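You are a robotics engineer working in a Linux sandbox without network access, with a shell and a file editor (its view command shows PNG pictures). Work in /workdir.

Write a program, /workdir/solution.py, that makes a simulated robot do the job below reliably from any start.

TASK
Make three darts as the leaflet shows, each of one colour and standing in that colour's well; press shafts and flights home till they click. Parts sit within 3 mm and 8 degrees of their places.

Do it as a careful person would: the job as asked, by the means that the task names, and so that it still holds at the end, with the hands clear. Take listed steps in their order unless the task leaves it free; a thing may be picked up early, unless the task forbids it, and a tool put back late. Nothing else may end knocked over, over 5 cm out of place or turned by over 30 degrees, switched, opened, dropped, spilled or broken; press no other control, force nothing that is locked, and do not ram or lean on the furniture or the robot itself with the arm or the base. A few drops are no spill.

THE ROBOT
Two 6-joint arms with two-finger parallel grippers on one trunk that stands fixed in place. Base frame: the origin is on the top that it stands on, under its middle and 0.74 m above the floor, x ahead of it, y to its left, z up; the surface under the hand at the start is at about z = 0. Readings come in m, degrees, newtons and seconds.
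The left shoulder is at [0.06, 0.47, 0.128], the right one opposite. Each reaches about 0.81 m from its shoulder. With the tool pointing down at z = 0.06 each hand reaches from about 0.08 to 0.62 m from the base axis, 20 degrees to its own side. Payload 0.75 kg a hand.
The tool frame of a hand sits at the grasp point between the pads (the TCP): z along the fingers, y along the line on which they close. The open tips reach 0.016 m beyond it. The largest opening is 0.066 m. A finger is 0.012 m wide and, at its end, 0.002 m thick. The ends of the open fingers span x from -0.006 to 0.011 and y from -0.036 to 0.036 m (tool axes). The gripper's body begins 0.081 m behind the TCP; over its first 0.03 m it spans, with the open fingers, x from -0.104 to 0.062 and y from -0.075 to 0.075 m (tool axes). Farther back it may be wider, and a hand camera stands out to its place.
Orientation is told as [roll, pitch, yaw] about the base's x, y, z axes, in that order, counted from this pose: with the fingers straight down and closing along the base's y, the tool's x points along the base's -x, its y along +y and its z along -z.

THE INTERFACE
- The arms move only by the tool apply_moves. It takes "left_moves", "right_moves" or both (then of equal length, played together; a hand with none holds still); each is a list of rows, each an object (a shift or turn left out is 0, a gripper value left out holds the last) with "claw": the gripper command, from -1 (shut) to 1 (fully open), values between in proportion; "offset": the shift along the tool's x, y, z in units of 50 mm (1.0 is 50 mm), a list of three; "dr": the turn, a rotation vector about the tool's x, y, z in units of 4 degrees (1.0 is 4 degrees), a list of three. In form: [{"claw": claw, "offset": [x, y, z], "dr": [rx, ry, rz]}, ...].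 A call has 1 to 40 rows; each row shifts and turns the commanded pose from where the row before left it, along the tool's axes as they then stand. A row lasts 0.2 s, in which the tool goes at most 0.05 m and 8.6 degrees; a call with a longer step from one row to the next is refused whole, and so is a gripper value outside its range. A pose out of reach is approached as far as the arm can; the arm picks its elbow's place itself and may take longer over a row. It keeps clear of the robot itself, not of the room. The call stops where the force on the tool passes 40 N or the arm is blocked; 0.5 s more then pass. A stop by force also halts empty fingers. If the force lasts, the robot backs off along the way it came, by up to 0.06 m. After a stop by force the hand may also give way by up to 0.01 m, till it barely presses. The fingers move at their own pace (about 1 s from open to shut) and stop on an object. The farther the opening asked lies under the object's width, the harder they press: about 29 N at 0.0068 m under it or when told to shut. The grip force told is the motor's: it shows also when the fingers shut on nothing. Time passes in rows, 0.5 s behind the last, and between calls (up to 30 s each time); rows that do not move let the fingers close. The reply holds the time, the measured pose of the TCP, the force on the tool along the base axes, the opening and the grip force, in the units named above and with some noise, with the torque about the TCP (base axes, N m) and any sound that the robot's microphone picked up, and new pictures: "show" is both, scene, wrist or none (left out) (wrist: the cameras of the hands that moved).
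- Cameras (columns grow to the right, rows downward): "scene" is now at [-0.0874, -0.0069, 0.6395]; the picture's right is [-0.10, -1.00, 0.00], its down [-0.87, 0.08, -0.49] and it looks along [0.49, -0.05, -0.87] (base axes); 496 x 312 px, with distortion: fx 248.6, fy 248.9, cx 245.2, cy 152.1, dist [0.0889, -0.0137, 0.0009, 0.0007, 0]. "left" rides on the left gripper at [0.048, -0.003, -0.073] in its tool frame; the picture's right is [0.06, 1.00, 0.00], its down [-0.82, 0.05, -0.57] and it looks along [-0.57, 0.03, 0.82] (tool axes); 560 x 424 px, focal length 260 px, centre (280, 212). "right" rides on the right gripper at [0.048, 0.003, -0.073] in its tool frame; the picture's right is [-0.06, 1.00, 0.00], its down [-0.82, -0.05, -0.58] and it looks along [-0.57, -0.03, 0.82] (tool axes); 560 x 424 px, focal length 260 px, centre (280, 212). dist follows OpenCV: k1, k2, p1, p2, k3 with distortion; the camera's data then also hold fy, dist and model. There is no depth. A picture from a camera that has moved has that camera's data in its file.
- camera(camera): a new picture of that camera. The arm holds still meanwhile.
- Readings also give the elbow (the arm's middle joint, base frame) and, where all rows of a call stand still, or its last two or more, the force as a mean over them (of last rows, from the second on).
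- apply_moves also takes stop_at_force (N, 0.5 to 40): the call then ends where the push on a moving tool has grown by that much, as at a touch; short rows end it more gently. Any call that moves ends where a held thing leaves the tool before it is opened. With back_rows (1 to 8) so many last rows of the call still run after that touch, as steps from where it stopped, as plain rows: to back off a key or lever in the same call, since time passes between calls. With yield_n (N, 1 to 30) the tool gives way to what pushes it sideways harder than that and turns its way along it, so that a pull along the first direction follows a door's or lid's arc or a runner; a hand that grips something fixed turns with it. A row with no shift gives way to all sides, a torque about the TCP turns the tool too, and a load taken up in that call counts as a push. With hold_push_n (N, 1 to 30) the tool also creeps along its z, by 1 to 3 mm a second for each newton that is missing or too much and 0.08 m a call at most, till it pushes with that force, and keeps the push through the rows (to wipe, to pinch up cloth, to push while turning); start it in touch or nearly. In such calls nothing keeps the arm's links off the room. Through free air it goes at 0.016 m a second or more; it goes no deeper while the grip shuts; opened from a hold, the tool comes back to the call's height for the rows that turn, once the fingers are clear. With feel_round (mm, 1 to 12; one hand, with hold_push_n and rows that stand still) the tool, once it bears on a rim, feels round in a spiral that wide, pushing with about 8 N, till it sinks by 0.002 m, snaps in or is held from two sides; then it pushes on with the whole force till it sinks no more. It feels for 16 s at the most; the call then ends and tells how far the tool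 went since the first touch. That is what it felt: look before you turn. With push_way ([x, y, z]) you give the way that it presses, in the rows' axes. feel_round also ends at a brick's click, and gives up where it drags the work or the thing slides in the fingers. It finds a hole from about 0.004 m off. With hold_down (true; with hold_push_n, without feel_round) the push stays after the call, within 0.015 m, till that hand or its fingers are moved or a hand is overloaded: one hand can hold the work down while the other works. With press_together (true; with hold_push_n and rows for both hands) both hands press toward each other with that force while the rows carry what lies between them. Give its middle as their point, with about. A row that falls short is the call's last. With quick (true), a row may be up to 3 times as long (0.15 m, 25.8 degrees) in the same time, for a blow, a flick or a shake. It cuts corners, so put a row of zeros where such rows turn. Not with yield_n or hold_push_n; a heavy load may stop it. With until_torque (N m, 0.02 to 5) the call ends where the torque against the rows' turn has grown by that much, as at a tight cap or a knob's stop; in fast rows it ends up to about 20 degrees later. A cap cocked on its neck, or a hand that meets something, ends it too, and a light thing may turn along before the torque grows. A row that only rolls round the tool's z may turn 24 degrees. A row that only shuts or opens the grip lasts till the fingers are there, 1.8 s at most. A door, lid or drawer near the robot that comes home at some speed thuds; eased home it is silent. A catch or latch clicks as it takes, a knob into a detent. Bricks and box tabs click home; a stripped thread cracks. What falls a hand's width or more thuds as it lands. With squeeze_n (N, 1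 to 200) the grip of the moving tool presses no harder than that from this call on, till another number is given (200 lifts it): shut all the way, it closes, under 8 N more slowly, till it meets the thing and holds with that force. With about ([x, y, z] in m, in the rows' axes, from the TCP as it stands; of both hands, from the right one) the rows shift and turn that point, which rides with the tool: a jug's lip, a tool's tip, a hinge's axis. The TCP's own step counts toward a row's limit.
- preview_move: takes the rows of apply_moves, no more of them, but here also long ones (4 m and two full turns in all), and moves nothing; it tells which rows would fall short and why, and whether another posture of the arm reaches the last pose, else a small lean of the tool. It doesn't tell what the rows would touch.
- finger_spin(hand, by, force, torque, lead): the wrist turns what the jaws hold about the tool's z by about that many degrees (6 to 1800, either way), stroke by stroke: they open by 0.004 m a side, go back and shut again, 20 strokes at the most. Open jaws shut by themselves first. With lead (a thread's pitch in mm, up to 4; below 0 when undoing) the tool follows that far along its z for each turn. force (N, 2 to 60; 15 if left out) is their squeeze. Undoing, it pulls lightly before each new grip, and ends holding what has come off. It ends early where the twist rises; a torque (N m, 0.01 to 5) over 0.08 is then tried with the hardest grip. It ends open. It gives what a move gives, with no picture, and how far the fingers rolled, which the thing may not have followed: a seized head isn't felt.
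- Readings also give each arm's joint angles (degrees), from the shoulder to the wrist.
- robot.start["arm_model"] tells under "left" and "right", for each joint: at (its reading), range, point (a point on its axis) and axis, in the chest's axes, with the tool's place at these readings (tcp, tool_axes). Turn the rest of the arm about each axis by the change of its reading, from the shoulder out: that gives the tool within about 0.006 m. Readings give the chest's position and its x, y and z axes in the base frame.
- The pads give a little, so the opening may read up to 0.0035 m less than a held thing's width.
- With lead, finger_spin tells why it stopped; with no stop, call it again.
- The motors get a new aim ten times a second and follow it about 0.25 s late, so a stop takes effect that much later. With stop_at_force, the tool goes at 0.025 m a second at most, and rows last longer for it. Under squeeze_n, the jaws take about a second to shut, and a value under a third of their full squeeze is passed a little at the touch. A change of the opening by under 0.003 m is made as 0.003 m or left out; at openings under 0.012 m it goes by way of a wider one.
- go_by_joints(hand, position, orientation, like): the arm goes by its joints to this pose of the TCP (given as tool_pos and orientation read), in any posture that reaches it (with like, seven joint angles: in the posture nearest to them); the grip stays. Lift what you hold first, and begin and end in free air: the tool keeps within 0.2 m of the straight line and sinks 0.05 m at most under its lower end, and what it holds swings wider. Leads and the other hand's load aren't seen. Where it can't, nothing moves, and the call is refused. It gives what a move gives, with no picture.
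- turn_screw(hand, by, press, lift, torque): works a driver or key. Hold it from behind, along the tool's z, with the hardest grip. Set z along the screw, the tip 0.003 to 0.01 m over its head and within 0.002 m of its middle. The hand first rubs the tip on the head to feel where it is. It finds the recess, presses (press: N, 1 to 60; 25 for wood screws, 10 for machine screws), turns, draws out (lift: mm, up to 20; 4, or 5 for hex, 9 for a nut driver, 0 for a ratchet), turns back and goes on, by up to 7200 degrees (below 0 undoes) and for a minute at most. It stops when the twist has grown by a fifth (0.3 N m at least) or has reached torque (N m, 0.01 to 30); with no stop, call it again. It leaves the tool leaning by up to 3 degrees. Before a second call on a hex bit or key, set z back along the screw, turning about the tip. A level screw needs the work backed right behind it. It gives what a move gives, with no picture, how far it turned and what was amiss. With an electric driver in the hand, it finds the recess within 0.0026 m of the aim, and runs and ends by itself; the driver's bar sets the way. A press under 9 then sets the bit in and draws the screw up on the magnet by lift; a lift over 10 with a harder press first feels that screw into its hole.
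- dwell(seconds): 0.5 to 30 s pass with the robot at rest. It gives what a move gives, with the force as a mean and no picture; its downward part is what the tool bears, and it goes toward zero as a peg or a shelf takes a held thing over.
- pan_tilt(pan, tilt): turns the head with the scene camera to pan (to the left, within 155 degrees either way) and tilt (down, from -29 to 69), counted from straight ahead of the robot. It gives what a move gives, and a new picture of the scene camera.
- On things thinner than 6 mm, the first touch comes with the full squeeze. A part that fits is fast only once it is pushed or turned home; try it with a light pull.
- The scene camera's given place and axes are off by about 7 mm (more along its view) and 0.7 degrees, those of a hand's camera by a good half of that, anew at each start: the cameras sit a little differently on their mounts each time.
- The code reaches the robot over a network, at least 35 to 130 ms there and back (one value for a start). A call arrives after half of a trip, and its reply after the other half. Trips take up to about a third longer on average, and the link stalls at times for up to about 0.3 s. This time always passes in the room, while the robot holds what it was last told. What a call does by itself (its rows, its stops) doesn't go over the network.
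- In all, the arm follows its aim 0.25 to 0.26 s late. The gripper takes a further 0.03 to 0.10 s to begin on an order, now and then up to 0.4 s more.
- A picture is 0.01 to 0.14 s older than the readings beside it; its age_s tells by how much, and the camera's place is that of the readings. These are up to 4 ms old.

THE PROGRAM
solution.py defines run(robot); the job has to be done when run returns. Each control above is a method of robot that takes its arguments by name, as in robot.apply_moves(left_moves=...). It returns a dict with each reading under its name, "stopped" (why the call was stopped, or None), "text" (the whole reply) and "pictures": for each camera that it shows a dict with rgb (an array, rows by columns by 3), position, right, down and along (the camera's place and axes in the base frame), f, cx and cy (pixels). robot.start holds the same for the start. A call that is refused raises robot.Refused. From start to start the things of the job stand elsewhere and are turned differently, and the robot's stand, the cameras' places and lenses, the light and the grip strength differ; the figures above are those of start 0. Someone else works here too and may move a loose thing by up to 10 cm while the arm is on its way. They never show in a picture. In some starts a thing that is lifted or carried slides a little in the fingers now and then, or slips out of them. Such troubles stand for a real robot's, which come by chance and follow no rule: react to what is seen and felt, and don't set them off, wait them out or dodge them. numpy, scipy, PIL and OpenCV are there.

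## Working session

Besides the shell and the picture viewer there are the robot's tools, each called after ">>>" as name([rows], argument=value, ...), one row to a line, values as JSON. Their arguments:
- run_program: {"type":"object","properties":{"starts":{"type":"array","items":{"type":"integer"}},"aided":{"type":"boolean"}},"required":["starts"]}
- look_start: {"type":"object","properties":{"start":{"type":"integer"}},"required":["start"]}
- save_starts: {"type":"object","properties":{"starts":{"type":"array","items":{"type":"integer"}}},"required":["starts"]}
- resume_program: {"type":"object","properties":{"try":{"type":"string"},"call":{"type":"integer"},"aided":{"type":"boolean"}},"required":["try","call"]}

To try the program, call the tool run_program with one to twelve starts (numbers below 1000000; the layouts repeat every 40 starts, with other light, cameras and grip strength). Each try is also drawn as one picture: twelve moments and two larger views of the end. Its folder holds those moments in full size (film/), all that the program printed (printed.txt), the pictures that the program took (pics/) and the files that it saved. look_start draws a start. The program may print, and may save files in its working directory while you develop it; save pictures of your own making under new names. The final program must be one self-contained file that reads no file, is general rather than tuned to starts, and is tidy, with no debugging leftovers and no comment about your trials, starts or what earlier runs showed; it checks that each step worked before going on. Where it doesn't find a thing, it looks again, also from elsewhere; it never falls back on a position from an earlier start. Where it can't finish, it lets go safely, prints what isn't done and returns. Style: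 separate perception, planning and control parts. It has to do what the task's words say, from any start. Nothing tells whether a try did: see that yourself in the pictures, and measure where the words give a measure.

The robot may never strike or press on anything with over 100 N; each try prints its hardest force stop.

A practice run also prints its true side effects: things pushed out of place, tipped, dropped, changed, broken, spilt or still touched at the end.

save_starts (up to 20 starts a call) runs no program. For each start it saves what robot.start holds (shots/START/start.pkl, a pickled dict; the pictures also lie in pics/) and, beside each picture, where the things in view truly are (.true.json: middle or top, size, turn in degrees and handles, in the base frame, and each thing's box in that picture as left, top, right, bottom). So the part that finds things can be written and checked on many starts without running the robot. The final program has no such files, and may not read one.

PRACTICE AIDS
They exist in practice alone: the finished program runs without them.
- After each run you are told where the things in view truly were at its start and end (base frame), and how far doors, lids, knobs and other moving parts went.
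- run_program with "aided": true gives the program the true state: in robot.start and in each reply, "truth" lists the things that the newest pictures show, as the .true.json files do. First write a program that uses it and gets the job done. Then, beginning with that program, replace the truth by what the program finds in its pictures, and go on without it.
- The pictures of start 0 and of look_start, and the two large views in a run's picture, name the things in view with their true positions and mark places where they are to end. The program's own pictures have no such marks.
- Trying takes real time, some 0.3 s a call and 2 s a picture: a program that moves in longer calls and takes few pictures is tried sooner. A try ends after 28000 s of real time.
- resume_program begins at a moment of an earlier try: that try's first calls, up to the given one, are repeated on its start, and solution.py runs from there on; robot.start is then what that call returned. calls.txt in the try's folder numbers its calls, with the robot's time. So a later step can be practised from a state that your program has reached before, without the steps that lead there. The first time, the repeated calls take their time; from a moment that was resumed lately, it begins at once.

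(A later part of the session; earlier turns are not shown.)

```bash
cd /workdir && wc -l src/*.py && cat dev/build.sh && cat src/00_head.py src/10_geometry.py src/20_arm.py
```

```text
    41 src/00_head.py
   157 src/10_geometry.py
   138 src/20_arm.py
   159 src/30_things.py
   184 src/40_pictures.py
   168 src/45_calibration.py
   415 src/50_parts.py
   113 src/60_routes.py
   352 src/65_grips.py
   177 src/70_rig.py
   506 src/80_job.py
  2410 total
#!/bin/bash
# builds dev/lib.py from the sources; with an argument also solution.py (optionally with an extra tail file)
cd /workdir; cat src/*.py > dev/lib.py
if [ "$1" = "sol" ]; then cat dev/lib.py $2 > solution.py; fi
"""Assembles three darts in their stand with a two-armed robot.

The robot first photographs the table with both hand cameras. From these
pictures it finds the furniture and the parts, and works out how far its arms
truly are from their readings. It then follows the leaflet: noses, shafts,
collars, flights. One hand carries a part while the other watches it from the
side, and every step is checked before the next begins.

Lengths are in metres, angles in radians, poses are 4 x 4 matrices in the base
frame. A part's frame sits at its lower end with z along its axis.
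"""
import contextlib
import copy
import functools
import itertools
from collections import Counter
from dataclasses import dataclass, field

import cv2
import numpy as np
from scipy.spatial import ConvexHull

MM = 1e-3
DEG = np.pi / 180
X, Y, Z = np.eye(3)
HANDS = ('left', 'right')
COLOURS = ('red', 'blue', 'green')


class Setback(Exception):
    """A step did not work and has to be looked at again."""


class NoWay(Setback):
    """A move cannot be made, and nothing has moved."""


class BadGrip(Setback):
    """A part is held in a way that is of no use."""


# =============================================================================
# Geometry
# =============================================================================

def shift(vector):
    pose = np.eye(4)
    pose[:3, 3] = vector
    return pose


def turn(vector):
    pose = np.eye(4)
    pose[:3, :3] = cv2.Rodrigues(np.asarray(vector, float))[0]
    return pose


def invert(pose):
    back = np.eye(4)
    back[:3, :3] = pose[:3, :3].T
    back[:3, 3] = -pose[:3, 3] @ pose[:3, :3]
    return back


def carry(pose, points):
    return np.asarray(points) @ pose[:3, :3].T + pose[:3, 3]


def unit(vectors):
    return vectors / (np.linalg.norm(vectors, axis=-1, keepdims=True) + 1e-12)


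def angle_between(a, b):
    return np.arccos(np.clip(unit(a) @ unit(b), -1, 1))


def wrap(angle, period=2 * np.pi):
    return (angle + period / 2) % period - period / 2


def nudge(twist):
    """The pose made of a shift (first three values) and a rotation vector."""
    return shift(twist[:3]) @ turn(twist[3:])


def twist_of(pose):
    """The inverse of nudge, for turns under half a circle."""
    r = pose[:3, :3]
    axis = np.array([r[2, 1] - r[1, 2], r[0, 2] - r[2, 0], r[1, 0] - r[0, 1]]) / 2
    angle = np.arctan2(np.linalg.norm(axis), (np.trace(r) - 1) / 2)
    return np.r_[pose[:3, 3], unit(axis) * angle]


def twist_map(pose):
    """Converts a small twist in the axes of pose into one about the base origin."""
    axes = pose[:3, :3]
    return np.block([[axes, np.cross(pose[:3, 3], axes.T).T], [np.zeros((3, 3)), axes]])


def flat_pose(x, y, yaw):
    return shift([x, y, 0]) @ turn(Z * yaw)


def yaw_of(vector):
    return np.arctan2(vector[1], vector[0])


def box(xs, ys, zs):
    """Corners of a box whose bounds are given in millimetres."""
    return np.array(list(itertools.product(xs, ys, zs))) * MM


def circle(radius, height, sides=24):
    angles = np.arange(sides) * 2 * np.pi / sides
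    return np.c_[radius * np.cos(angles), radius * np.sin(angles), np.full(sides, height)]


def cylinder(radius, bottom, top, sides=24):
    return np.vstack([circle(radius, bottom, sides), circle(radius, top, sides)])


class Solid:
    """A union of convex pieces, each given by its corners.

    It is kept as bounding planes and as points along the edges. Each point
    knows the two planes that meet there and the length of edge it stands for.
    """

    def __init__(self, *pieces, spacing=4 * MM):
        planes, points, faces, lengths, self.starts = [], [], [], [], []
        for corners in pieces:
            hull = ConvexHull(corners)
            own, face = np.unique(hull.equations.round(6) + 0.0, axis=0, return_inverse=True)
            face = face.ravel() + len(planes)
            self.starts.append(len(planes))
            planes.extend(own)
            for i, k in zip(*np.nonzero(face[:, None] < face[hull.neighbors])):
                a, b = corners[np.delete(hull.simplices[i], k)]
                length = np.linalg.norm(b - a)
                count = int(length / spacing) + 1
                points.extend(a + np.outer(np.arange(count) + 0.5, b - a) / count)
                faces += [(face[i], face[hull.neighbors[i, k]])] * count
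                lengths += [length / count] * count
        self.planes, self.faces, self.lengths = map(np.array, (planes, faces, lengths))
        self.points = np.vstack([points, *pieces])
        self.piece_ends = len(points) + np.cumsum([0] + [len(corners) for corners in pieces])
        self.centre = (self.points.min(0) + self.points.max(0)) / 2
        self.radius = np.linalg.norm(self.points - self.centre, axis=1).max()

    def at(self, pose):
        moved = copy.copy(self)
        moved.planes = self.planes @ invert(pose)
        moved.points = carry(pose, self.points)
        moved.centre = carry(pose, self.centre)
        return moved

    def pieces(self):
        return np.split(self.points, self.piece_ends)[1:-1]

    def distance(self, points):
        """A lower bound of each point's distance, negative inside."""
        heights = self.planes[:, :3] @ points.T + self.planes[:, 3:]
        return np.maximum.reduceat(heights, self.starts).min(0)

    def gap(self, other, enough):
        """The room between two solids, reckoned up to `enough`."""
        if np.linalg.norm(self.centre - other.centre) > self.radius + other.radius + enough:
            return enough
        for a, b in ((self, other), (other, self)):
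            near = ((a.points - b.centre) ** 2).sum(1) < (b.radius + enough) ** 2
            if near.any():
                enough = min(enough, b.distance(a.points[near]).min())
        return enough

    def blocks(self, eye, points, margin=0.0, upto=1.0):
        """Which lines of sight meet the solid, followed `upto` times as far as their points."""
        rays = points - eye
        towards = self.centre - eye
        hit = towards @ towards - (unit(rays) @ towards) ** 2 < (self.radius + margin) ** 2
        if hit.any():
            slopes = self.planes[:, :3] @ rays[hit].T + 1e-12
            crossings = (margin - self.planes @ np.r_[eye, 1])[:, None] / slopes
            enter = np.maximum.reduceat(np.where(slopes < 0, crossings, 0), self.starts)
            leave = np.minimum.reduceat(np.where(slopes > 0, crossings, upto), self.starts)
            hit[hit] = (np.maximum(enter, 0) < np.minimum(leave, upto)).any(0)
        return hit

    def contour(self, eye):
        """Points where lines of sight graze the pieces, with outward normals and edge vectors."""
        facing = self.planes @ np.r_[eye, 1] > 0
        kept = np.nonzero(facing[self.faces[:, 0]] != facing[self.faces[:, 1]])[0]
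        first, second = self.planes[self.faces[kept].T, :3]
        along = unit(np.cross(first, second))
        outward = unit(np.cross(along, self.points[kept] - eye))
        outward *= np.sign((outward * (first + second)).sum(1, keepdims=True))
        return self.points[kept], outward, along * self.lengths[kept, None]


# =============================================================================
# The robot's arms
# =============================================================================

UPPER_ARM, FOREARM, HAND_LENGTH = np.hypot(0.3, 0.05955), 0.3, 0.1997
ELBOW_CRANK = np.arctan2(0.05955, 0.3)
# Usable joint ranges; the waist counts towards the robot's middle.
JOINT_LOW = np.array([-50, -60, 24, -150, 14, -166]) * DEG
JOINT_HIGH = np.array([75.5, 64, 152, 150, 119, 166]) * DEG
STIFFNESS = np.array([41, 265, 227, 11, 37, 10.0])      # N m per radian
FULL_OPENING = 66 * MM
TIP = 16.3 * MM                     # how far the fingertips reach beyond the TCP
CAMERA_PLACE = np.array([48, 0, -73]) * MM

# How far an arm may be from its readings: six joint zeros, the place of its
# foot, and the shift and turn of its camera on the mount.
ARM_ERROR_SPREAD = np.r_[np.array([1.5, 1, 1, 4, 4, 4]) * DEG, [5 * MM] * 3,
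                         np.array([2.2, 2.2, 4.5]) * MM, [0.35 * DEG] * 3]


def partner(hand):
    return HANDS[1 - HANDS.index(hand)]


def finger_solid(side):
    """A finger with its gripping face in the plane y = 0."""
    sections = [box((-3.5, 9), (0, 2), (16.3,)), box((-8, 12), (0, 10), (0,)),
                box((-18, 17), (0, 21), (-20,)), box((-30, 25), (0, 29), (-43,)),
                box((-20, 15), (0, 29), (-70,))]
    return Solid(np.vstack(sections) * [1, side, 1])


FINGERS = {side: finger_solid(side) for side in (-1, 1)}
# The outline of a fingertip as the hand's camera sees it.
FINGERTIP_RIM = np.array([(11.4, 10, 0), (8.9, 0, 16.5), (-1.6, 0, 16.5), (-4.5, 0, 0)]) * MM
GRIPPER_BODY = Solid(box((-30, 20), (-75, 75), (-97, -70)),        # rail
                     box((-42, 25), (-37, 37), (-225, -97)),       # motor and wrist
                     box((-125, -42), (-25, 25), (-137, -92)),     # bracket
                     spacing=8 * MM)
CAMERA_BODY = Solid(box((20, 62), (-13, 13), (-95, -70)), spacing=8 * MM)
ELBOW_BODY = Solid(box((-22, 60), (-36, 36), (200, 322)), spacing=20 * MM)
FOREARM_BODY = Solid(cylinder(0.04, -0.02, 0.32, sides=8), spacing=20 * MM)


def gripper_solids(tool, opening):
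    fingers = [FINGERS[side].at(tool @ shift(Y * side * opening / 2)) for side in FINGERS]
    return fingers + [GRIPPER_BODY.at(tool), CAMERA_BODY.at(tool)]


def tool_turn(heading, tilt, roll=0.0):
    """Fingers tilted from straight down towards a heading; unrolled, the camera is below."""
    return turn(Z * heading) @ turn(Y * (np.pi - tilt)) @ turn(Z * roll)


class Arm:
    """Kinematics of one arm, both as its motors tell them and as they truly are."""

    def __init__(self, hand):
        self.hand = hand
        self.side = 1 if hand == 'left' else -1
        self.shoulder = np.array([0.06, 0.47 * self.side, 0.128])
        self.error = np.zeros(len(ARM_ERROR_SPREAD))
        self.barred = []        # postures to which it found no way

    def joint_frames(self, joints):
        """The nominal frame after each joint, and the tool's."""
        frames, frame = [], shift(self.shoulder)
        reaches = (0 * Z, 0 * Z, np.array([0.05955, 0, 0.3]), 0 * Z, FOREARM * Z, 0 * Z)
        for angle, axis, reach in zip(joints, (Z, Y, Y, Z, Y, Z), reaches):
            link = turn(axis * angle)
            link[:3, 3] = reach
            frame = frame @ link
            frames.append(frame)
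        return frames + [frame @ shift(Z * HAND_LENGTH)]

    def nominal_pose(self, joints):
        return self.joint_frames(joints)[-1]

    def nominal_joints(self, tool):
        """Elbow-up joint angles for a nominal tool pose, or None out of reach."""
        wrist = tool[:3, 3] - tool[:3, 2] * HAND_LENGTH - self.shoulder
        cosine = (wrist @ wrist - UPPER_ARM ** 2 - FOREARM ** 2) / (2 * UPPER_ARM * FOREARM)
        if abs(cosine) > 1:
            return None
        bend = np.arccos(cosine)
        waist = yaw_of(wrist)
        lean = (np.arctan2(np.hypot(*wrist[:2]), wrist[2])
                - np.arctan2(FOREARM * np.sin(bend), UPPER_ARM + FOREARM * cosine))
        rest = (turn(Z * waist) @ turn(Y * (lean + bend)))[:3, :3].T @ tool[:3, :3]
        return np.array([waist, lean - ELBOW_CRANK, bend + ELBOW_CRANK, yaw_of(rest[:, 2]),
                         np.arccos(np.clip(rest[2, 2], -1, 1)),
                         np.arctan2(rest[2, 1], -rest[2, 0])])

    def pose(self, joints, error=None):
        """Where the tool truly is at these joint readings."""
        error = self.error if error is None else error
        return shift(error[6:9]) @ self.nominal_pose(joints + error[:6])

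    def joints_for(self, tool):
        """The joint readings that truly give a tool pose, or None where there are none."""
        joints = self.nominal_joints(shift(-self.error[6:9]) @ tool)
        if joints is None:
            return None
        joints -= self.error[:6]
        ranged = joints * (-self.side, 1, 1, 1, 1, 1)
        return joints if (ranged > JOINT_LOW).all() and (ranged < JOINT_HIGH).all() else None

    def camera_pose(self, joints, reported, error=None):
        """Where the hand camera truly is, given its reported pose."""
        error = self.error if error is None else error
        mount = invert(self.nominal_pose(joints)) @ reported
        return self.pose(joints, error) @ mount @ nudge(error[9:])

    def torques(self, joints, force, point):
        """The joint torques with which the arm exerts a force at a point."""
        frames = self.joint_frames(joints + self.error[:6])
        point = point - self.error[6:9]
        return np.array([frame[:3, column] @ np.cross(point - frame[:3, 3], force)
                         for frame, column in zip(frames, (2, 1, 1, 2, 1, 2))])

    def solids(self, joints, opening):
        """The two fingers, the gripper's body, its camera, the forearm and the elbow."""
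        frames = self.joint_frames(joints + self.error[:6])
        foot = shift(self.error[6:9])
        return gripper_solids(foot @ frames[-1], opening) + [FOREARM_BODY.at(foot @ frames[3]),
                                                             ELBOW_BODY.at(foot @ frames[1])]

    def read_joints(self, reply):
        """The joint readings of a reply, refined by the finer reading of the tool's pose."""
        roll, pitch, yaw = np.array(reply[self.hand + '_orientation']) * DEG
        tool = (shift(reply[self.hand + '_tool_pos']) @ turn(Z * yaw) @ turn(Y * pitch)
                @ turn(X * roll) @ turn(Y * np.pi))
        signs = np.array([-self.side, 1, 1, -self.side, 1, -self.side])
        coarse = np.delete(reply[self.hand + '_joint angles'], 2) * signs * DEG
        fine = self.nominal_joints(tool)
        return fine if fine is not None and np.abs(fine - coarse).max() < DEG else coarse
```

```bash
cd /workdir && cat src/60_routes.py src/65_grips.py
```

```text
# =============================================================================
# Planning: ways through free space
# =============================================================================

ROUTE_MARGIN = 22 * MM


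def least_gap(solids, obstacles, enough):
    for solid, obstacle in itertools.product(solids, obstacles):
        enough = solid.gap(obstacle, enough)
        if enough < 0:
            break
    return enough


def stride(arm, start, end):
    """Roughly how far the fastest point of the hand goes between two postures."""
    change = np.abs(end - start)
    move = twist_of(invert(arm.pose(start)) @ arm.pose(end))
    return max(np.linalg.norm(move[:3]), 0.3 * np.linalg.norm(move[3:]),
               0.4 * change[:3].max(), 0.25 * change[3:].max())


def straight(arm, start, end, step):
    """Joint angles along a straight line between two tool poses, or None if it leaves the reach."""
    move = twist_of(invert(start) @ end)
    count = int(max(np.linalg.norm(move[:3]), 0.2 * np.linalg.norm(move[3:])) / step) + 1
    path = [arm.joints_for(start @ nudge(move * (i + 1) / count)) for i in range(count)]
    return None if any(joints is None for joints in path) else path


def strain(joints):
    """How awkward a posture is: stretched, near the wrist's dead point or near a joint's limit."""
    degrees = joints / DEG
    excess = ((55 - degrees[2]) / 25, (degrees[2] - 145) / 20, (35 - degrees[4]) / 15,
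              (degrees[4] - 105) / 14, (abs(degrees[5]) - 130) / 35, (abs(degrees[3]) - 20) / 70)
    return sum(max(0.0, share) ** 2 for share in excess)


def home_joints(arm):
    """A raised posture over the arm's own side of the table."""
    return np.array([-22 * arm.side, -10, 94, 0, 92, 0]) * DEG


def plan_route(arm, start, end, opening, obstacles, load=None):
    """Postures that lead from start to end clear of the obstacles, or None.

    `load` is a solid in the tool's frame. Next to its ends the route need not be
    clearer than the ends themselves are.
    """
    def room(joints):
        solids = arm.solids(joints, opening) + ([load.at(arm.pose(joints))] if load else [])
        return least_gap(solids, obstacles, ROUTE_MARGIN)

    ends = [(joints, min(room(joints), ROUTE_MARGIN) * 0.8 - 2 * MM) for joints in (start, end)]
    checked = {}

    def clear(a, b):
        key = (a.tobytes(), b.tobytes())
        if key not in checked:
            between = np.linspace(a, b, int(stride(arm, a, b) / (18 * MM)) + 2)
            checked[key] = all(
                room(joints) >= min(ROUTE_MARGIN, *(gap + 0.12 * stride(arm, joints, near)
                                                    for near, gap in ends))
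                for joints in itertools.chain(between[2::4], between[::4], between[1::2]))
        return checked[key]

    def escapes(joints):
        tool = arm.pose(joints)
        inward = unit((arm.shoulder - tool[:3, 3]) * (1, 1, 0))
        moves = [Z * 0.04, Z * 0.09, Z * 0.16, inward * 0.06 + Z * 0.05, inward * 0.08 + Z * 0.12,
                 -tool[:3, 2] * 0.06, -tool[:3, 2] * 0.12, -X * 0.06 + Z * 0.03]
        found = [arm.joints_for(shift(move) @ tool) for move in moves]
        return [[]] + [[posture] for posture in found if posture is not None]

    if clear(start, end):
        return [end]
    middle = (start + end) / 2
    overhead = [np.r_[middle[0], np.array(lift) * DEG, 0, middle[4:]] for lift in ((-4, 88), (-4, 65))]
    middles = [[], [home_joints(arm)]] + [[posture] for posture in overhead]
    routes = [[start] + a + b + c + [end]
              for a, b, c in itertools.product(escapes(start), middles, escapes(end))]
    routes.sort(key=lambda route: sum(stride(arm, a, b) + 0.04 for a, b in zip(route, route[1:])))
    for route in routes:
        legs = sorted(zip(route, route[1:]), key=lambda leg: np.abs(leg[1] - leg[0]).sum())
        if all(clear(a, b) for a, b in legs):
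            return route[1:]
    return None


def plan_retreat(arm, tool, opening, obstacles):
    """The tool's pose drawn back along the fingers, as far as it takes to get clear or as it can."""
    best = (-np.inf, tool)
    for back in np.array([20, 45, 65, 85, 105, 125]) * MM:
        joints = arm.joints_for(tool @ shift(-Z * back))
        if joints is None:
            break
        gap = least_gap(arm.solids(joints, opening), obstacles, 15 * MM)
        if back < 50 * MM or gap > best[0] + MM:
            best = (gap, tool @ shift(-Z * back))
        elif gap < best[0] - 3 * MM:
            break
    return best[1]


def survey_joints(arm):
    """Raised postures that show the whole side of the table and turn every joint widely."""
    postures = ((-62, 6, 89, -4, 105, -82), (-7, 13, 86, -43, 108, -111), (-19, -9, 113, -43, 102, 11),
                (-16, 15, 83, -39, 93, 96), (-11, -3, 98, -4, 95, 79), (-30, -2, 93, 6, 97, 81),
                (-59, -4, 99, 30, 85, 58), (-39, -2, 106, 49, 88, 124), (-25, 2, 96, 29, 91, 63))
    return np.array(postures) * (arm.side, 1, 1, arm.side, 1, arm.side) * DEG


# =============================================================================
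# Planning: grips, places and viewpoints
# =============================================================================

STAND_OFF = 45 * MM         # open fingers come and go by this much along their length
LIFT = 35 * MM
HOVER = 27 * MM             # a part first stops this far above the mouth that it is to enter
FINGER_ROOM = 7 * MM        # between each open finger and the part
TIP_MIDDLE, TIP_HALF_WIDTH = 2.7 * MM, 6.2 * MM
FIRM_PURCHASE = 5 * MM      # the least length of a part between the pads that will do for pressing it home
TILTS = np.array([0, 12, 24, 34, 44, 54, 64, 76, 90]) * DEG
FAIR_COST, WORST_COST = 6.5, 30.0       # of a transfer: beyond these it is avoided, and not made at all
SPINS = [turn(Z * angle * DEG) for angle in range(0, 360, 15)]


@dataclass
class Goal:
    """Where a part is to be put."""
    poses: list             # any of these will do
    depth: float = 0.0      # how far it goes down from the mouth
    target: Part = None     # what it goes into or over
    pressed: bool = False
    slides: tuple = (0.0,)  # how far it may be left to slide by itself


@dataclass
class Pick:
    """A way of taking a part."""
    cost: float
    station: 'Station'
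    held: np.ndarray        # the part's pose in the tool's frame
    flipped: bool           # whether the part is taken by its lower end


def cheapest(options, surcharge, limit=np.inf):
    """The best of (cost, item) pairs under a limit once a surcharge is added, which is dear to work out."""
    best = (limit, None)
    for cost, item in sorted(options, key=lambda option: option[0]):
        if cost >= best[0]:
            break
        best = min(best, (cost + surcharge(item), item), key=lambda option: option[0])
    return (np.inf, None) if best[1] is None else best


def goal_for(scene, dart):
    """The Goal of a dart's next part."""
    kind = scene.wanted(dart)
    host, depth = STEPS[kind]
    slides = np.array({NOSE: (0, 2, 4), COLLAR: (0, 3, 18, 36)}.get(kind, (0,))) * MM
    return Goal([scene.seat(dart) @ spin for spin in SPINS], depth, scene.fitted(dart, host),
                kind in (SHAFT, FLIGHT), tuple(slides))


def resting_goal(kind, turns, spot):
    """The Goal of resting on a spot, turned in any of these ways."""
    solids = [kind.solid.at(pose) for pose in turns]
    return Goal([shift(spot - np.r_[solid.centre[:2], solid.points[:, 2].min() - 0.5 * MM]) @ pose
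                 for pose, solid in zip(turns, solids)])


def end_over_end(kind, pose):
    return pose @ shift(Z * kind.length) @ turn(Y * np.pi)


def purchase(kind, held):
    """The length of a part that the pads surely touch when it sits so in the tool's frame."""
    axis = carry(held, np.outer(np.arange(0, kind.length, 0.25 * MM), Z))
    touched = []
    for error in (-1.5 * MM, 0, 1.5 * MM):
        x, _, z = (axis + np.cross(held[:3, 2], Y) * error).T
        touched.append(np.sum((z < TIP) & (np.abs(x - TIP_MIDDLE) < TIP_HALF_WIDTH + 0.15 * (TIP - z))))
    return np.mean(touched + [min(touched)]) * 0.25 * MM


@functools.lru_cache(maxsize=None)
def grip_pose(kind, tilt, room):
    """The purchase of the best grip on a part, and the tool's pose for it in the part's frame.

    The fingers lean by `tilt` from the part's axis and end within `room` beyond it.
    """
    farthest = min(8 * MM, room - TIP_HALF_WIDTH * abs(np.cos(tilt)))
    height = kind.lowest_grip + TIP_HALF_WIDTH * abs(np.sin(tilt))
    tools = [shift((np.sign(tilt) * beyond, 0, height)) @ tool_turn(0, tilt) @ shift((-TIP_MIDDLE, 0, -TIP))
             for beyond in np.linspace(min(farthest, 0), farthest, 9)]
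    return max(((purchase(kind, invert(tool)), tool) for tool in tools), key=lambda option: option[0])


def is_endwise(held):
    """Whether the pads are on a part's end faces."""
    return abs(held[1, 2]) > 0.7


def width_of(kind, held):
    return kind.length if is_endwise(held) else 2 * kind.radius


def fills(kind, held, opening):
    """Whether shut fingers with this opening have a part between them as expected."""
    width = width_of(kind, held)
    return width - 2 * (kind.radius - kind.rim) - 3.5 * MM < opening < width + 2 * MM


def squared(kind, held):
    """How a part sits in the tool's frame once the pads have drawn it into their middle plane."""
    height, plane = (kind.length / 2, Y) if is_endwise(held) else (kind.lowest_grip + 6 * MM, X + Z)
    pivot = shift(carry(held, Z * height))
    righted = turn(np.cross(held[:3, 2], unit(held[:3, 2] * plane)))
    return shift(pivot[:3, 3] * (1, 0, 1)) @ righted @ invert(pivot) @ held


def grounded(scene, kind, pose):
    """The pose brought down or up onto the top under it, if it nearly rests there."""
    pose = levelled(kind, pose)
    solid = kind.solid.at(pose)
    gap = solid.points[:, 2].min() - scene.floor(solid.centre)
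    return shift(-Z * gap) @ pose if kind.holes and abs(gap) < 3.5 * MM else pose


def crowding(gap, wanted):
    """The cost of having less room than wanted."""
    return np.inf if gap < 0.3 * MM else 6 * max(0.0, 1 - gap / wanted) ** 3


class Station:
    """A tool pose where a part is taken or left, with the ways there: empty from behind, loaded from above."""

    def __init__(self, arm, tool, rise, width, opening):
        self.arm, self.tool = arm, tool
        rises = np.linspace(0, rise, int(rise / 0.05) + 2)[1:]
        self.openings = [opening] * 3 + [width] * len(rises)
        self.postures, self.strain = [], np.inf
        for pose in itertools.chain((tool @ shift(-Z * back * STAND_OFF) for back in (0, 1, 0.4)),
                                    (shift(Z * height) @ tool for height in rises)):
            self.postures.append(arm.joints_for(pose))
            if self.postures[-1] is None:
                return
        if max(np.abs(joints - self.postures[0]).max() for joints in self.postures) < 50 * DEG:
            self.strain = max(map(strain, self.postures)) + 4 * sum(
                np.abs(self.postures - other).max(1).min() < 10 * DEG for other in arm.barred)

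    def crowding(self, things, tops):
        """The cost of nearby things. The fingers alone may come close to the tops."""
        worst = 0.0
        for joints, opening in zip(self.postures, self.openings):
            solids = self.arm.solids(joints, opening)
            worst = max(worst, crowding(least_gap(solids[:2], tops, 1.5 * MM), 1.5 * MM),
                        crowding(least_gap(solids[:2], things, 9 * MM), 9 * MM),
                        crowding(least_gap(solids[2:], things + tops, 26 * MM) - 4 * MM, 22 * MM))
            if worst == np.inf:
                break
        return worst


def plan_place(scene, arm, part, held, goal, limit=np.inf):
    """The cost and the Station for taking a part, held so in the tool's frame, to its goal."""
    if goal.target and is_endwise(held):
        return np.inf, None
    width = width_of(part.kind, held)
    under = [other for other in scene.others(part)
             if goal.target and other.dart and other.dart == goal.target.dart and other.kind is not SHAFT]
    things = scene.fixtures + [other.solid() for other in scene.others(part) if other not in under]
    tops = scene.tops() + [other.solid() for other in under]
    options = []
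    for pose, slide in itertools.product(goal.poses, goal.slides):
        station = Station(arm, shift(Z * slide) @ pose @ invert(held), max(goal.depth - slide + HOVER, LIFT),
                          width, width + FINGER_ROOM)
        if station.strain < np.inf:
            give = goal.pressed * arm.torques(station.postures[0], -20 * Z, pose[:3, 3]) / STIFFNESS
            cost = station.strain + give @ give / (5 * DEG) ** 2 + (3 * slide / max(goal.depth, MM)) ** 2
            options.append((cost, station))
    return cheapest(options, lambda station: station.crowding(things, tops), limit)


def side_grips(kind, pose, floors, tilt):
    """The costs, tool poses and openings for taking a part by its sides, the fingers leaning so from its axis."""
    if abs(pose[2, 2]) > 0.8:
        spins, heights = SPINS, [1.0]
    else:
        spins = [turn(Z * (yaw_of(pose[2, :2]) + (side + lean) * DEG))
                 for side in (0, 180) for lean in (0, 8, -8, 15, -15, 22, -22, 30, -30, 42, -42)]
        heights = [carry(pose, Z * 0.75 * kind.length)[2] - floor for floor in floors]
    for spin, share, height in itertools.product(spins, (1, 0.5), heights):
        opening, slant = 2 * (kind.radius + share * FINGER_ROOM), abs((pose @ spin)[2, 1])
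        room = (height - 1.2 * MM - slant * (opening / 2 + 2 * MM)) / np.sqrt(1 - slant ** 2)
        touched, grip = grip_pose(kind, tilt, min(round(room * 2000) / 2000, 0.02))
        tool = pose @ spin @ grip
        if touched > (2 * MM if kind.holes else FIRM_PURCHASE + 2 * MM) and tool[2, 2] < 0.2:
            yield 3 * max(0.0, 1 - touched / (12 * MM)) ** 2 + 3 * (1 - share) + 8 * slant ** 2, tool, opening


def end_grips(kind, pose, floors, tilt):
    """The same for taking a lying part by its end faces, the fingers leaning so from straight down."""
    middle = carry(pose, Z * kind.length / 2)
    for side, aside, share, floor in itertools.product((90, -90), (0, 3, -3), (1, 0.5), floors):
        tool = shift(middle) @ tool_turn(yaw_of(pose[:, 2]) + side * DEG, tilt) @ shift(X * aside * MM)
        room = tool[2, 3] - floor - 1.2 * MM - TIP_HALF_WIDTH * abs(np.sin(tilt))
        beyond = min(room / np.cos(tilt), kind.radius - 2 * MM)
        if beyond > -2 * MM:
            yield (1.5 + abs(aside) / 4 + 3 * (1 - share) + max(0.0, 1 - beyond / (3 * MM)),
                   tool @ shift((-TIP_MIDDLE, 0, beyond - TIP)), kind.length + 2 * share * FINGER_ROOM)


def plan_picks(scene, arms, part, pose, any_end=False):
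    """The best way to take a part at a pose, for each arm and each way of holding it.

    Unless `any_end` is set, only the grips are tried that serve for fitting it.
    """
    kind, things, tops = part.kind, scene.things(part), scene.tops()
    pose = grounded(scene, kind, pose)
    floors = {scene.floor(carry(pose, Z * 0.75 * kind.length) + aside) for aside in circle(18 * MM, 0, 12)}
    tilts = [tilt for tilt in np.r_[TILTS, -TILTS[1:]] if kind is not FLIGHT or abs(tilt) < 80 * DEG]
    families = [(False, side_grips(kind, pose, floors, tilt)) for tilt in tilts]
    if kind is COLLAR or kind is NOSE and any_end:
        families += [(True, side_grips(kind, end_over_end(kind, pose), floors, tilt)) for tilt in tilts]
    if kind.holes and any_end and abs(pose[2, 2]) < 0.2:
        families += [(False, end_grips(kind, pose, floors, tilt)) for tilt in tilts if abs(tilt) < 60 * DEG]
    picks = []
    for flipped, grips in families:
        grips = list(grips)
        for arm in arms.values():
            stations = [(cost, Station(arm, tool, LIFT, width_of(kind, invert(tool) @ pose), opening))
                        for cost, tool, opening in grips]
            cost, station = cheapest([(cost + station.strain, station) for cost, station in stations],
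                                     lambda station: station.crowding(things, tops), WORST_COST)
            if station:
                picks.append(Pick(cost, station, invert(station.tool) @ pose, flipped))
    return picks


def as_held(kind, pick):
    """A part's pose in the tool's frame after a Pick. A collar's upper end is the one that is held."""
    return end_over_end(kind, pick.held) if kind is COLLAR and pick.flipped else pick.held


def plan_transfer(scene, part, picks, goal, limit=WORST_COST):
    """The cost of the best way of taking a part to a goal, and its Pick or None."""
    def surcharge(pick):
        return plan_place(scene, pick.station.arm, part, as_held(part.kind, pick), goal, limit - pick.cost)[0]

    return cheapest([(pick.cost, pick) for pick in picks], surcharge, limit)


def spare_places(scene, arm, part, near):
    """Clear level spots that are handy for an arm, the roomiest and nearest to a point first."""
    things = scene.things(part)
    spots = []
    for x, y in itertools.product(np.arange(0.14, 0.45, 0.025), np.arange(-0.4, 0.41, 0.025)):
        spot = np.array([x, y, scene.floor((x, y))])
        room = min(thing.distance(spot[None] + Z * 10 * MM)[0] for thing in things + scene.tops()[:1])
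        if (room > 0.04 and 0.3 < np.linalg.norm(spot - arm.shoulder) < 0.48
                and all(scene.floor(spot + aside) == spot[2] for aside in circle(0.035, 0, 8))):
            spots.append((np.linalg.norm(spot - near) - 2 * min(room, 0.08), spot))
    return [spot for _, spot in sorted(spots, key=lambda entry: entry[0])]


def plan_detour(scene, arms, part, goal, limit):
    """A Pick and a Goal that put a part down where it is better placed for its own goal; or None.

    Neither of the two transfers may cost as much as `limit`.
    """
    kind, picks = part.kind, plan_picks(scene, arms, part, part.pose, any_end=True)
    upright = part.stands() and kind.holes and (kind is COLLAR or part.pose[2, 2] > 0)
    for arm in sorted(arms.values(), key=lambda arm: np.linalg.norm(arm.shoulder - part.pose[:3, 3])):
        spots = spare_places(scene, arm, part, part.point(0.5))
        for spot, aside in itertools.product(spots[:12:4], (0, 40 * DEG, -40 * DEG)):
            inward = turn(Z * (yaw_of(arm.shoulder - spot) + aside))
            if upright:
                turns = SPINS
            elif kind is FLIGHT and not part.stands():
                turns = [inward @ turn(Z * -yaw_of(part.pose[:, 2])) @ part.pose]
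            else:
                turns = [inward @ turn(Y * 90 * DEG) @ spin for spin in SPINS]
            spare = resting_goal(kind, turns, spot)
            _, pick = plan_transfer(scene, part, picks, spare, limit)
            if pick and plan_transfer(scene, part, plan_picks(scene, arms, part, spare.poses[0]), goal,
                                      min(limit, FAIR_COST + 1.5))[1]:
                return pick, spare
    return None


def plan_set_down(scene, arm, part, tool):
    """The Goal for leaving a carried part on a clear spot, as it hangs or with the hand plumb; or None."""
    hanging = tool @ part.held
    plumb = tool_turn(0, 0) @ part.held
    for spot in spare_places(scene, arm, part, hanging[:3, 3])[:12:2]:
        goal = resting_goal(part.kind, [spin @ pose for spin in SPINS[::2] for pose in (hanging, plumb)], spot)
        if plan_place(scene, arm, part, part.held, goal)[1]:
            return goal
    return None


def viewing_poses():
    """Tool poses whose camera sees the origin, each with the camera's place."""
    poses = []
    for heading, dip, roll, off_axis in itertools.product(range(0, 360, 20), (12, 28, 45, 65),
                                                          (0, 45, -45, 90, -90, 180), (12, 30, 46, 60)):
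        sight = tool_turn(heading * DEG, (90 - dip) * DEG, roll * DEG)
        for distance in (0.14, 0.19, 0.26):
            camera = sight @ shift(-Z * distance)
            poses.append((camera[:3, 3], camera @ turn(Y * off_axis * DEG) @ shift(-CAMERA_PLACE)))
    return [(eye, tool) for eye, tool in poses if tool[2, 2] < 0.1]


VIEWING_POSES = viewing_poses()


def side_on(across):
    """The wish for a near, low view at right angles to a level direction."""
    return lambda eye: (4 * (unit(eye[:2]) @ unit(across[:2])) ** 2 + 3 * unit(eye)[2] ** 2
                        + (np.linalg.norm(eye) / 0.17) ** 2)


def end_on(axis):
    """The wish for a near view of either end of something that lies."""
    return lambda eye: 8 * (1 - abs(unit(eye) @ axis)) + 2 * (np.linalg.norm(eye) / 0.17) ** 2


def fresh_side(spot, views, dip, distance):
    """The wish for a view of a spot from another side than that of earlier views."""
    return lambda eye: (8 * (unit(eye)[2] - np.sin(dip)) ** 2 + 8 * (np.linalg.norm(eye) / distance - 1) ** 2
                        + sum(4 * max(0.0, unit(eye) @ unit(view.eye - spot)) ** 4 for view in views))


def search_spots(near):
    """Spots all over the working area, the nearest to a point first."""
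    spots = [np.array([x, y, 0]) for x in (0.08, 0.26, 0.44) for y in (-0.4, -0.2, 0, 0.2, 0.4)]
    return sorted(spots, key=lambda spot: np.linalg.norm(spot - near))


def plan_view(arm, present, marks, wish, obstacles, hiders, shunned=()):
    """A posture from which the open hand's camera sees the marks, or None.

    `wish` gives the cost of a camera place, as seen from the marks' middle.
    """
    middle, options = marks.mean(0), []
    for eye, tool in VIEWING_POSES:
        cost = wish(eye)
        joints = arm.joints_for(shift(middle) @ tool) if cost < 8 else None
        if joints is not None and not any(np.abs(joints - other).max() < 15 * DEG for other in shunned):
            options.append((cost + 0.5 * strain(joints) + 0.3 * np.abs(joints - present).max(), joints))

    def surcharge(joints):
        eye = carry(arm.pose(joints), CAMERA_PLACE)
        hidden = np.any([solid.blocks(eye, marks) for solid in hiders], axis=0).mean()
        if hidden > 0.7:
            return np.inf
        gap = least_gap(arm.solids(joints, FULL_OPENING), obstacles, 40 * MM)
        return 8 * hidden ** 2 + crowding(gap - 12 * MM, 28 * MM)

    return cheapest(options, surcharge, 14)[1]
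```

```bash
cd /workdir && cat src/70_rig.py; cat tmp/x.py
```

```text
# =============================================================================
# Control: moving soft joints accurately
# =============================================================================

PLAY = np.array([0.05, 0.5, 0.35, 0.18, 0.2, 0.16]) * DEG      # friction lag of a moving joint


class Rig:
    """The link to the robot.

    A joint trails its command by a steady sag, and by its friction against the
    way it last went. Both are added to the commands, and the sag is learnt anew
    from each free move.
    """

    def __init__(self, robot):
        self.robot = robot
        self.arms = {hand: Arm(hand) for hand in HANDS}
        self.clicks = 0
        self._note(robot.start)
        self.gains = {hand: np.ones(3) for hand in HANDS}
        self.command = dict(self.joints)
        self.aim = dict(self.joints)
        self.freedom = dict.fromkeys(HANDS, 1.0)
        self.sag = {hand: np.zeros(6) for hand in HANDS}
        self.way = {hand: np.zeros(6) for hand in HANDS}
        self.asked = {hand: self.opening(hand) for hand in HANDS}

    def _note(self, reply):
        self.reply = reply
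        self.clicks += any(sound in str(reply.get('heard')) for sound in ('snap', 'click'))
        self.joints = {hand: arm.read_joints(reply) for hand, arm in self.arms.items()}

    def _play(self, rows, **options):
        """One call of apply_moves with rows for each hand."""
        try:
            self._note(self.robot.apply_moves(**{hand + '_moves': rows[hand] for hand in rows}, **options))
        except self.robot.Refused as refusal:
            raise Setback(f'a move was refused: {refusal}') from None
        if self.reply['stopped']:
            for hand in rows:
                self.command[hand] = self.aim[hand] = self.joints[hand]
                self.freedom[hand] = 0
            raise Setback(f'a move was stopped: {self.reply["stopped"]}')

    def tool(self, hand):
        return self.arms[hand].pose(self.joints[hand])

    def opening(self, hand):
        return self.reply[hand + '_opening']

    def lift_force(self, hand):
        """How hard something pushes the hand up, the joints' friction included."""
        return self.reply[hand + '_contact_force'][2]

    def solids(self, hand):
        return self.arms[hand].solids(self.joints[hand], self.opening(hand))

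    def look(self, *hands):
        """Lets the arms come to rest and returns a view from each of these hands."""
        self._play({hand: [{}] for hand in hands}, show='wrist')
        return [View(self.reply, hand, self.arms, self.gains[hand]) for hand in hands]

    def balance(self, views):
        """Sets each camera's white balance by these views, and applies it to them."""
        for hand in HANDS:
            own = [view for view in views if view.hand == hand]
            gains = colour_gains([view.image for view in own])
            self.gains[hand] = self.gains[hand] * gains
            for view in own:
                view.balance(gains)

    def _rows(self, hand, commands, start):
        """Rows of apply_moves through commanded postures, and the posture after each row."""
        arm, rows, reached = self.arms[hand], [], []
        for end in commands:
            for count in itertools.count(1):
                postures = np.linspace(start, end, count + 1)
                poses = [arm.nominal_pose(joints) for joints in postures]
                moves = np.array([twist_of(invert(a) @ b) for a, b in zip(poses, poses[1:])])
                if (np.linalg.norm(moves.reshape(-1, 2, 3), axis=2) < (0.042, 8 * DEG)).all():
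                    break
            rows += [{'offset': (move[:3] / 0.05).tolist(), 'dr': (move[3:] / (4 * DEG)).tolist()}
                     for move in moves]
            reached += list(postures[1:])
            start = end
        return rows, reached

    def reaches(self, hand, path):
        """Whether the robot itself finds a path from its present posture in reach."""
        rows, _ = self._rows(hand, path, self.command[hand])
        while len(rows) > 40:
            first, second = (nudge(np.r_[np.array(row['offset']) * 0.05, np.array(row['dr']) * 4 * DEG])
                             for row in rows[:2])
            move = twist_of(first @ second)
            rows[:2] = [{'offset': (move[:3] / 0.05).tolist(), 'dr': (move[3:] / (4 * DEG)).tolist()}]
        return 'short' not in self.robot.preview_move(**{hand + '_moves': rows})['text']

    def _send(self, hand, commands, **options):
        """Plays commanded postures."""
        rows, reached = self._rows(hand, commands, self.command[hand])
        rows[0]['claw'] = float(np.clip(2 * self.asked[hand] / FULL_OPENING - 1, -1, 1))
        for first in range(0, len(rows), 40):
            self._play({hand: rows[first:first + 40]}, **options)
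            self.command[hand] = reached[:first + 40][-1]

    def follow(self, hand, path, opening=None, freedom=1.0):
        """Moves through postures, one row each at least.

        `freedom` is how far the readings after the move tell the sag: 0 if it may end in touch.
        """
        if opening is not None:
            self.asked[hand] = opening
        way, commands = self.way[hand], []
        sag = np.clip(self.command[hand] - self.joints[hand] - PLAY * way, -3 * DEG, 3 * DEG)
        self.sag[hand] += self.freedom[hand] * (sag - self.sag[hand])
        here = self.origin(hand)
        for joints in path:
            moving = np.abs(joints - here) > 0.05 * DEG
            way[moving] = np.sign(joints - here)[moving]
            here = np.where(moving, joints, here)
            commands.append(joints + self.sag[hand] + PLAY * way)
        self.aim[hand], self.freedom[hand] = path[-1], freedom
        self._send(hand, commands)

    def origin(self, hand):
        """The posture that the next move counts from."""
        return self.joints[hand] if self.freedom[hand] == 1 else self.aim[hand]

    def glide(self, hand, *tools, step=12 * MM, **how):
        """Moves the tool through poses along straight lines."""
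        arm, path = self.arms[hand], []
        for start, end in zip((arm.pose(self.origin(hand)), *tools), tools):
            leg = straight(arm, start, end, step)
            if leg is None:
                raise NoWay(f'the {hand} hand cannot reach that far')
            path += leg
        self.follow(hand, path, **how)

    def settle(self, hand, tool, point, back, tolerance):
        """Brings the tool to a pose, and a point in its frame to within tolerances along x, y and z.

        Friction makes small steps erratic, so a miss is mended by going `back` and coming again.
        """
        approach = [shift(back * share) @ tool for share in (1, 1, 0.75, 0.5, 0.25, 0)]
        for widening in (1, 1, 1.2, 1.4, 1.7, 2, 2.5, 3):
            self.glide(hand, *approach, freedom=0.6)
            miss = carry(self.tool(hand), point) - carry(tool, point)
            dbg('   settle', miss / MM)
            if np.linalg.norm(miss / tolerance) < widening:
                return

    def push(self, hand, tool, force):
        """Exerts that much more force, and draws the tool back to the pose that it is to keep meanwhile.

        Only the shoulder and the elbow give way under load; the wrist is held by its friction.
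        """
        arm, joints = self.arms[hand], self.joints[hand]
        kept = arm.joints_for(tool)
        give = arm.torques(joints, force, tool[:3, 3]) / STIFFNESS * (1, 1, 1, 0, 0, 0)
        self.freedom[hand] = 0
        self._send(hand, [self.command[hand] + give + (0 if kept is None else 0.7 * (kept - joints))])

    def relax(self, hand):
        """Takes all push off, the hand staying where it is."""
        self.aim[hand], self.freedom[hand] = self.joints[hand], 0
        self.way[hand][:] = 0
        self._send(hand, [self.joints[hand] + self.sag[hand]])

    def grip(self, hand, opening, squeeze=200):
        """Sets the fingers, the arm staying as it is, and returns the opening reached."""
        self.asked[hand] = opening
        self._send(hand, [self.command[hand]], squeeze_n=squeeze)
        self.freedom[hand] = 0
        return self.opening(hand)



def _run(robot):
    rig = Rig(robot); rng = np.random.default_rng(0); out = []
    hand = 'right'; arm = rig.arms[hand]
    rig.follow(hand, [home_joints(arm)])
    print([(j['range']) for j in robot.start['arm_model'][hand]['joints']] if 'joints' in robot.start['arm_model'][hand] else str(robot.start['arm_model'][hand])[:900])
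    while len(out) < 500:
        r, a = rng.uniform(0.12, 0.27), rng.uniform(-10, 80) * DEG
        p = arm.shoulder * (1, 1, 0) + np.array([r * np.cos(a), r * np.sin(a), rng.uniform(0.015, 0.06)])
        tool = shift(p) @ tool_turn(rng.uniform(0, 6.3), rng.uniform(0, 60) * DEG) @ turn(Z * rng.uniform(0, 6.3))
        j = arm.nominal_joints(tool)
        if j is None: continue
        ranged = j * (-arm.side, 1, 1, 1, 1, 1)
        if not ((ranged > JOINT_LOW).all() and (ranged < JOINT_HIGH + np.array([0, 0, 8 * DEG, 0, 0, 0])).all()): continue
        j0 = arm.nominal_joints(shift(Z * 0.12) @ tool)
        if j0 is None or np.abs(j0 - j).max() > 1: continue
        rows, _ = rig._rows(hand, [j0, j], rig.command[hand])
        while len(rows) > 40:
            first, second = (nudge(np.r_[np.array(row['offset']) * 0.05, np.array(row['dr']) * 4 * DEG]) for row in rows[:2])
            move = twist_of(first @ second)
            rows[:2] = [{'offset': (move[:3] / 0.05).tolist(), 'dr': (move[3:] / (4 * DEG)).tolist()}]
        out.append((j, len(rows), robot.preview_move(**{hand + '_moves': rows})['text']))
    pickle.dump(out, open('prev.pkl', 'wb'))
```

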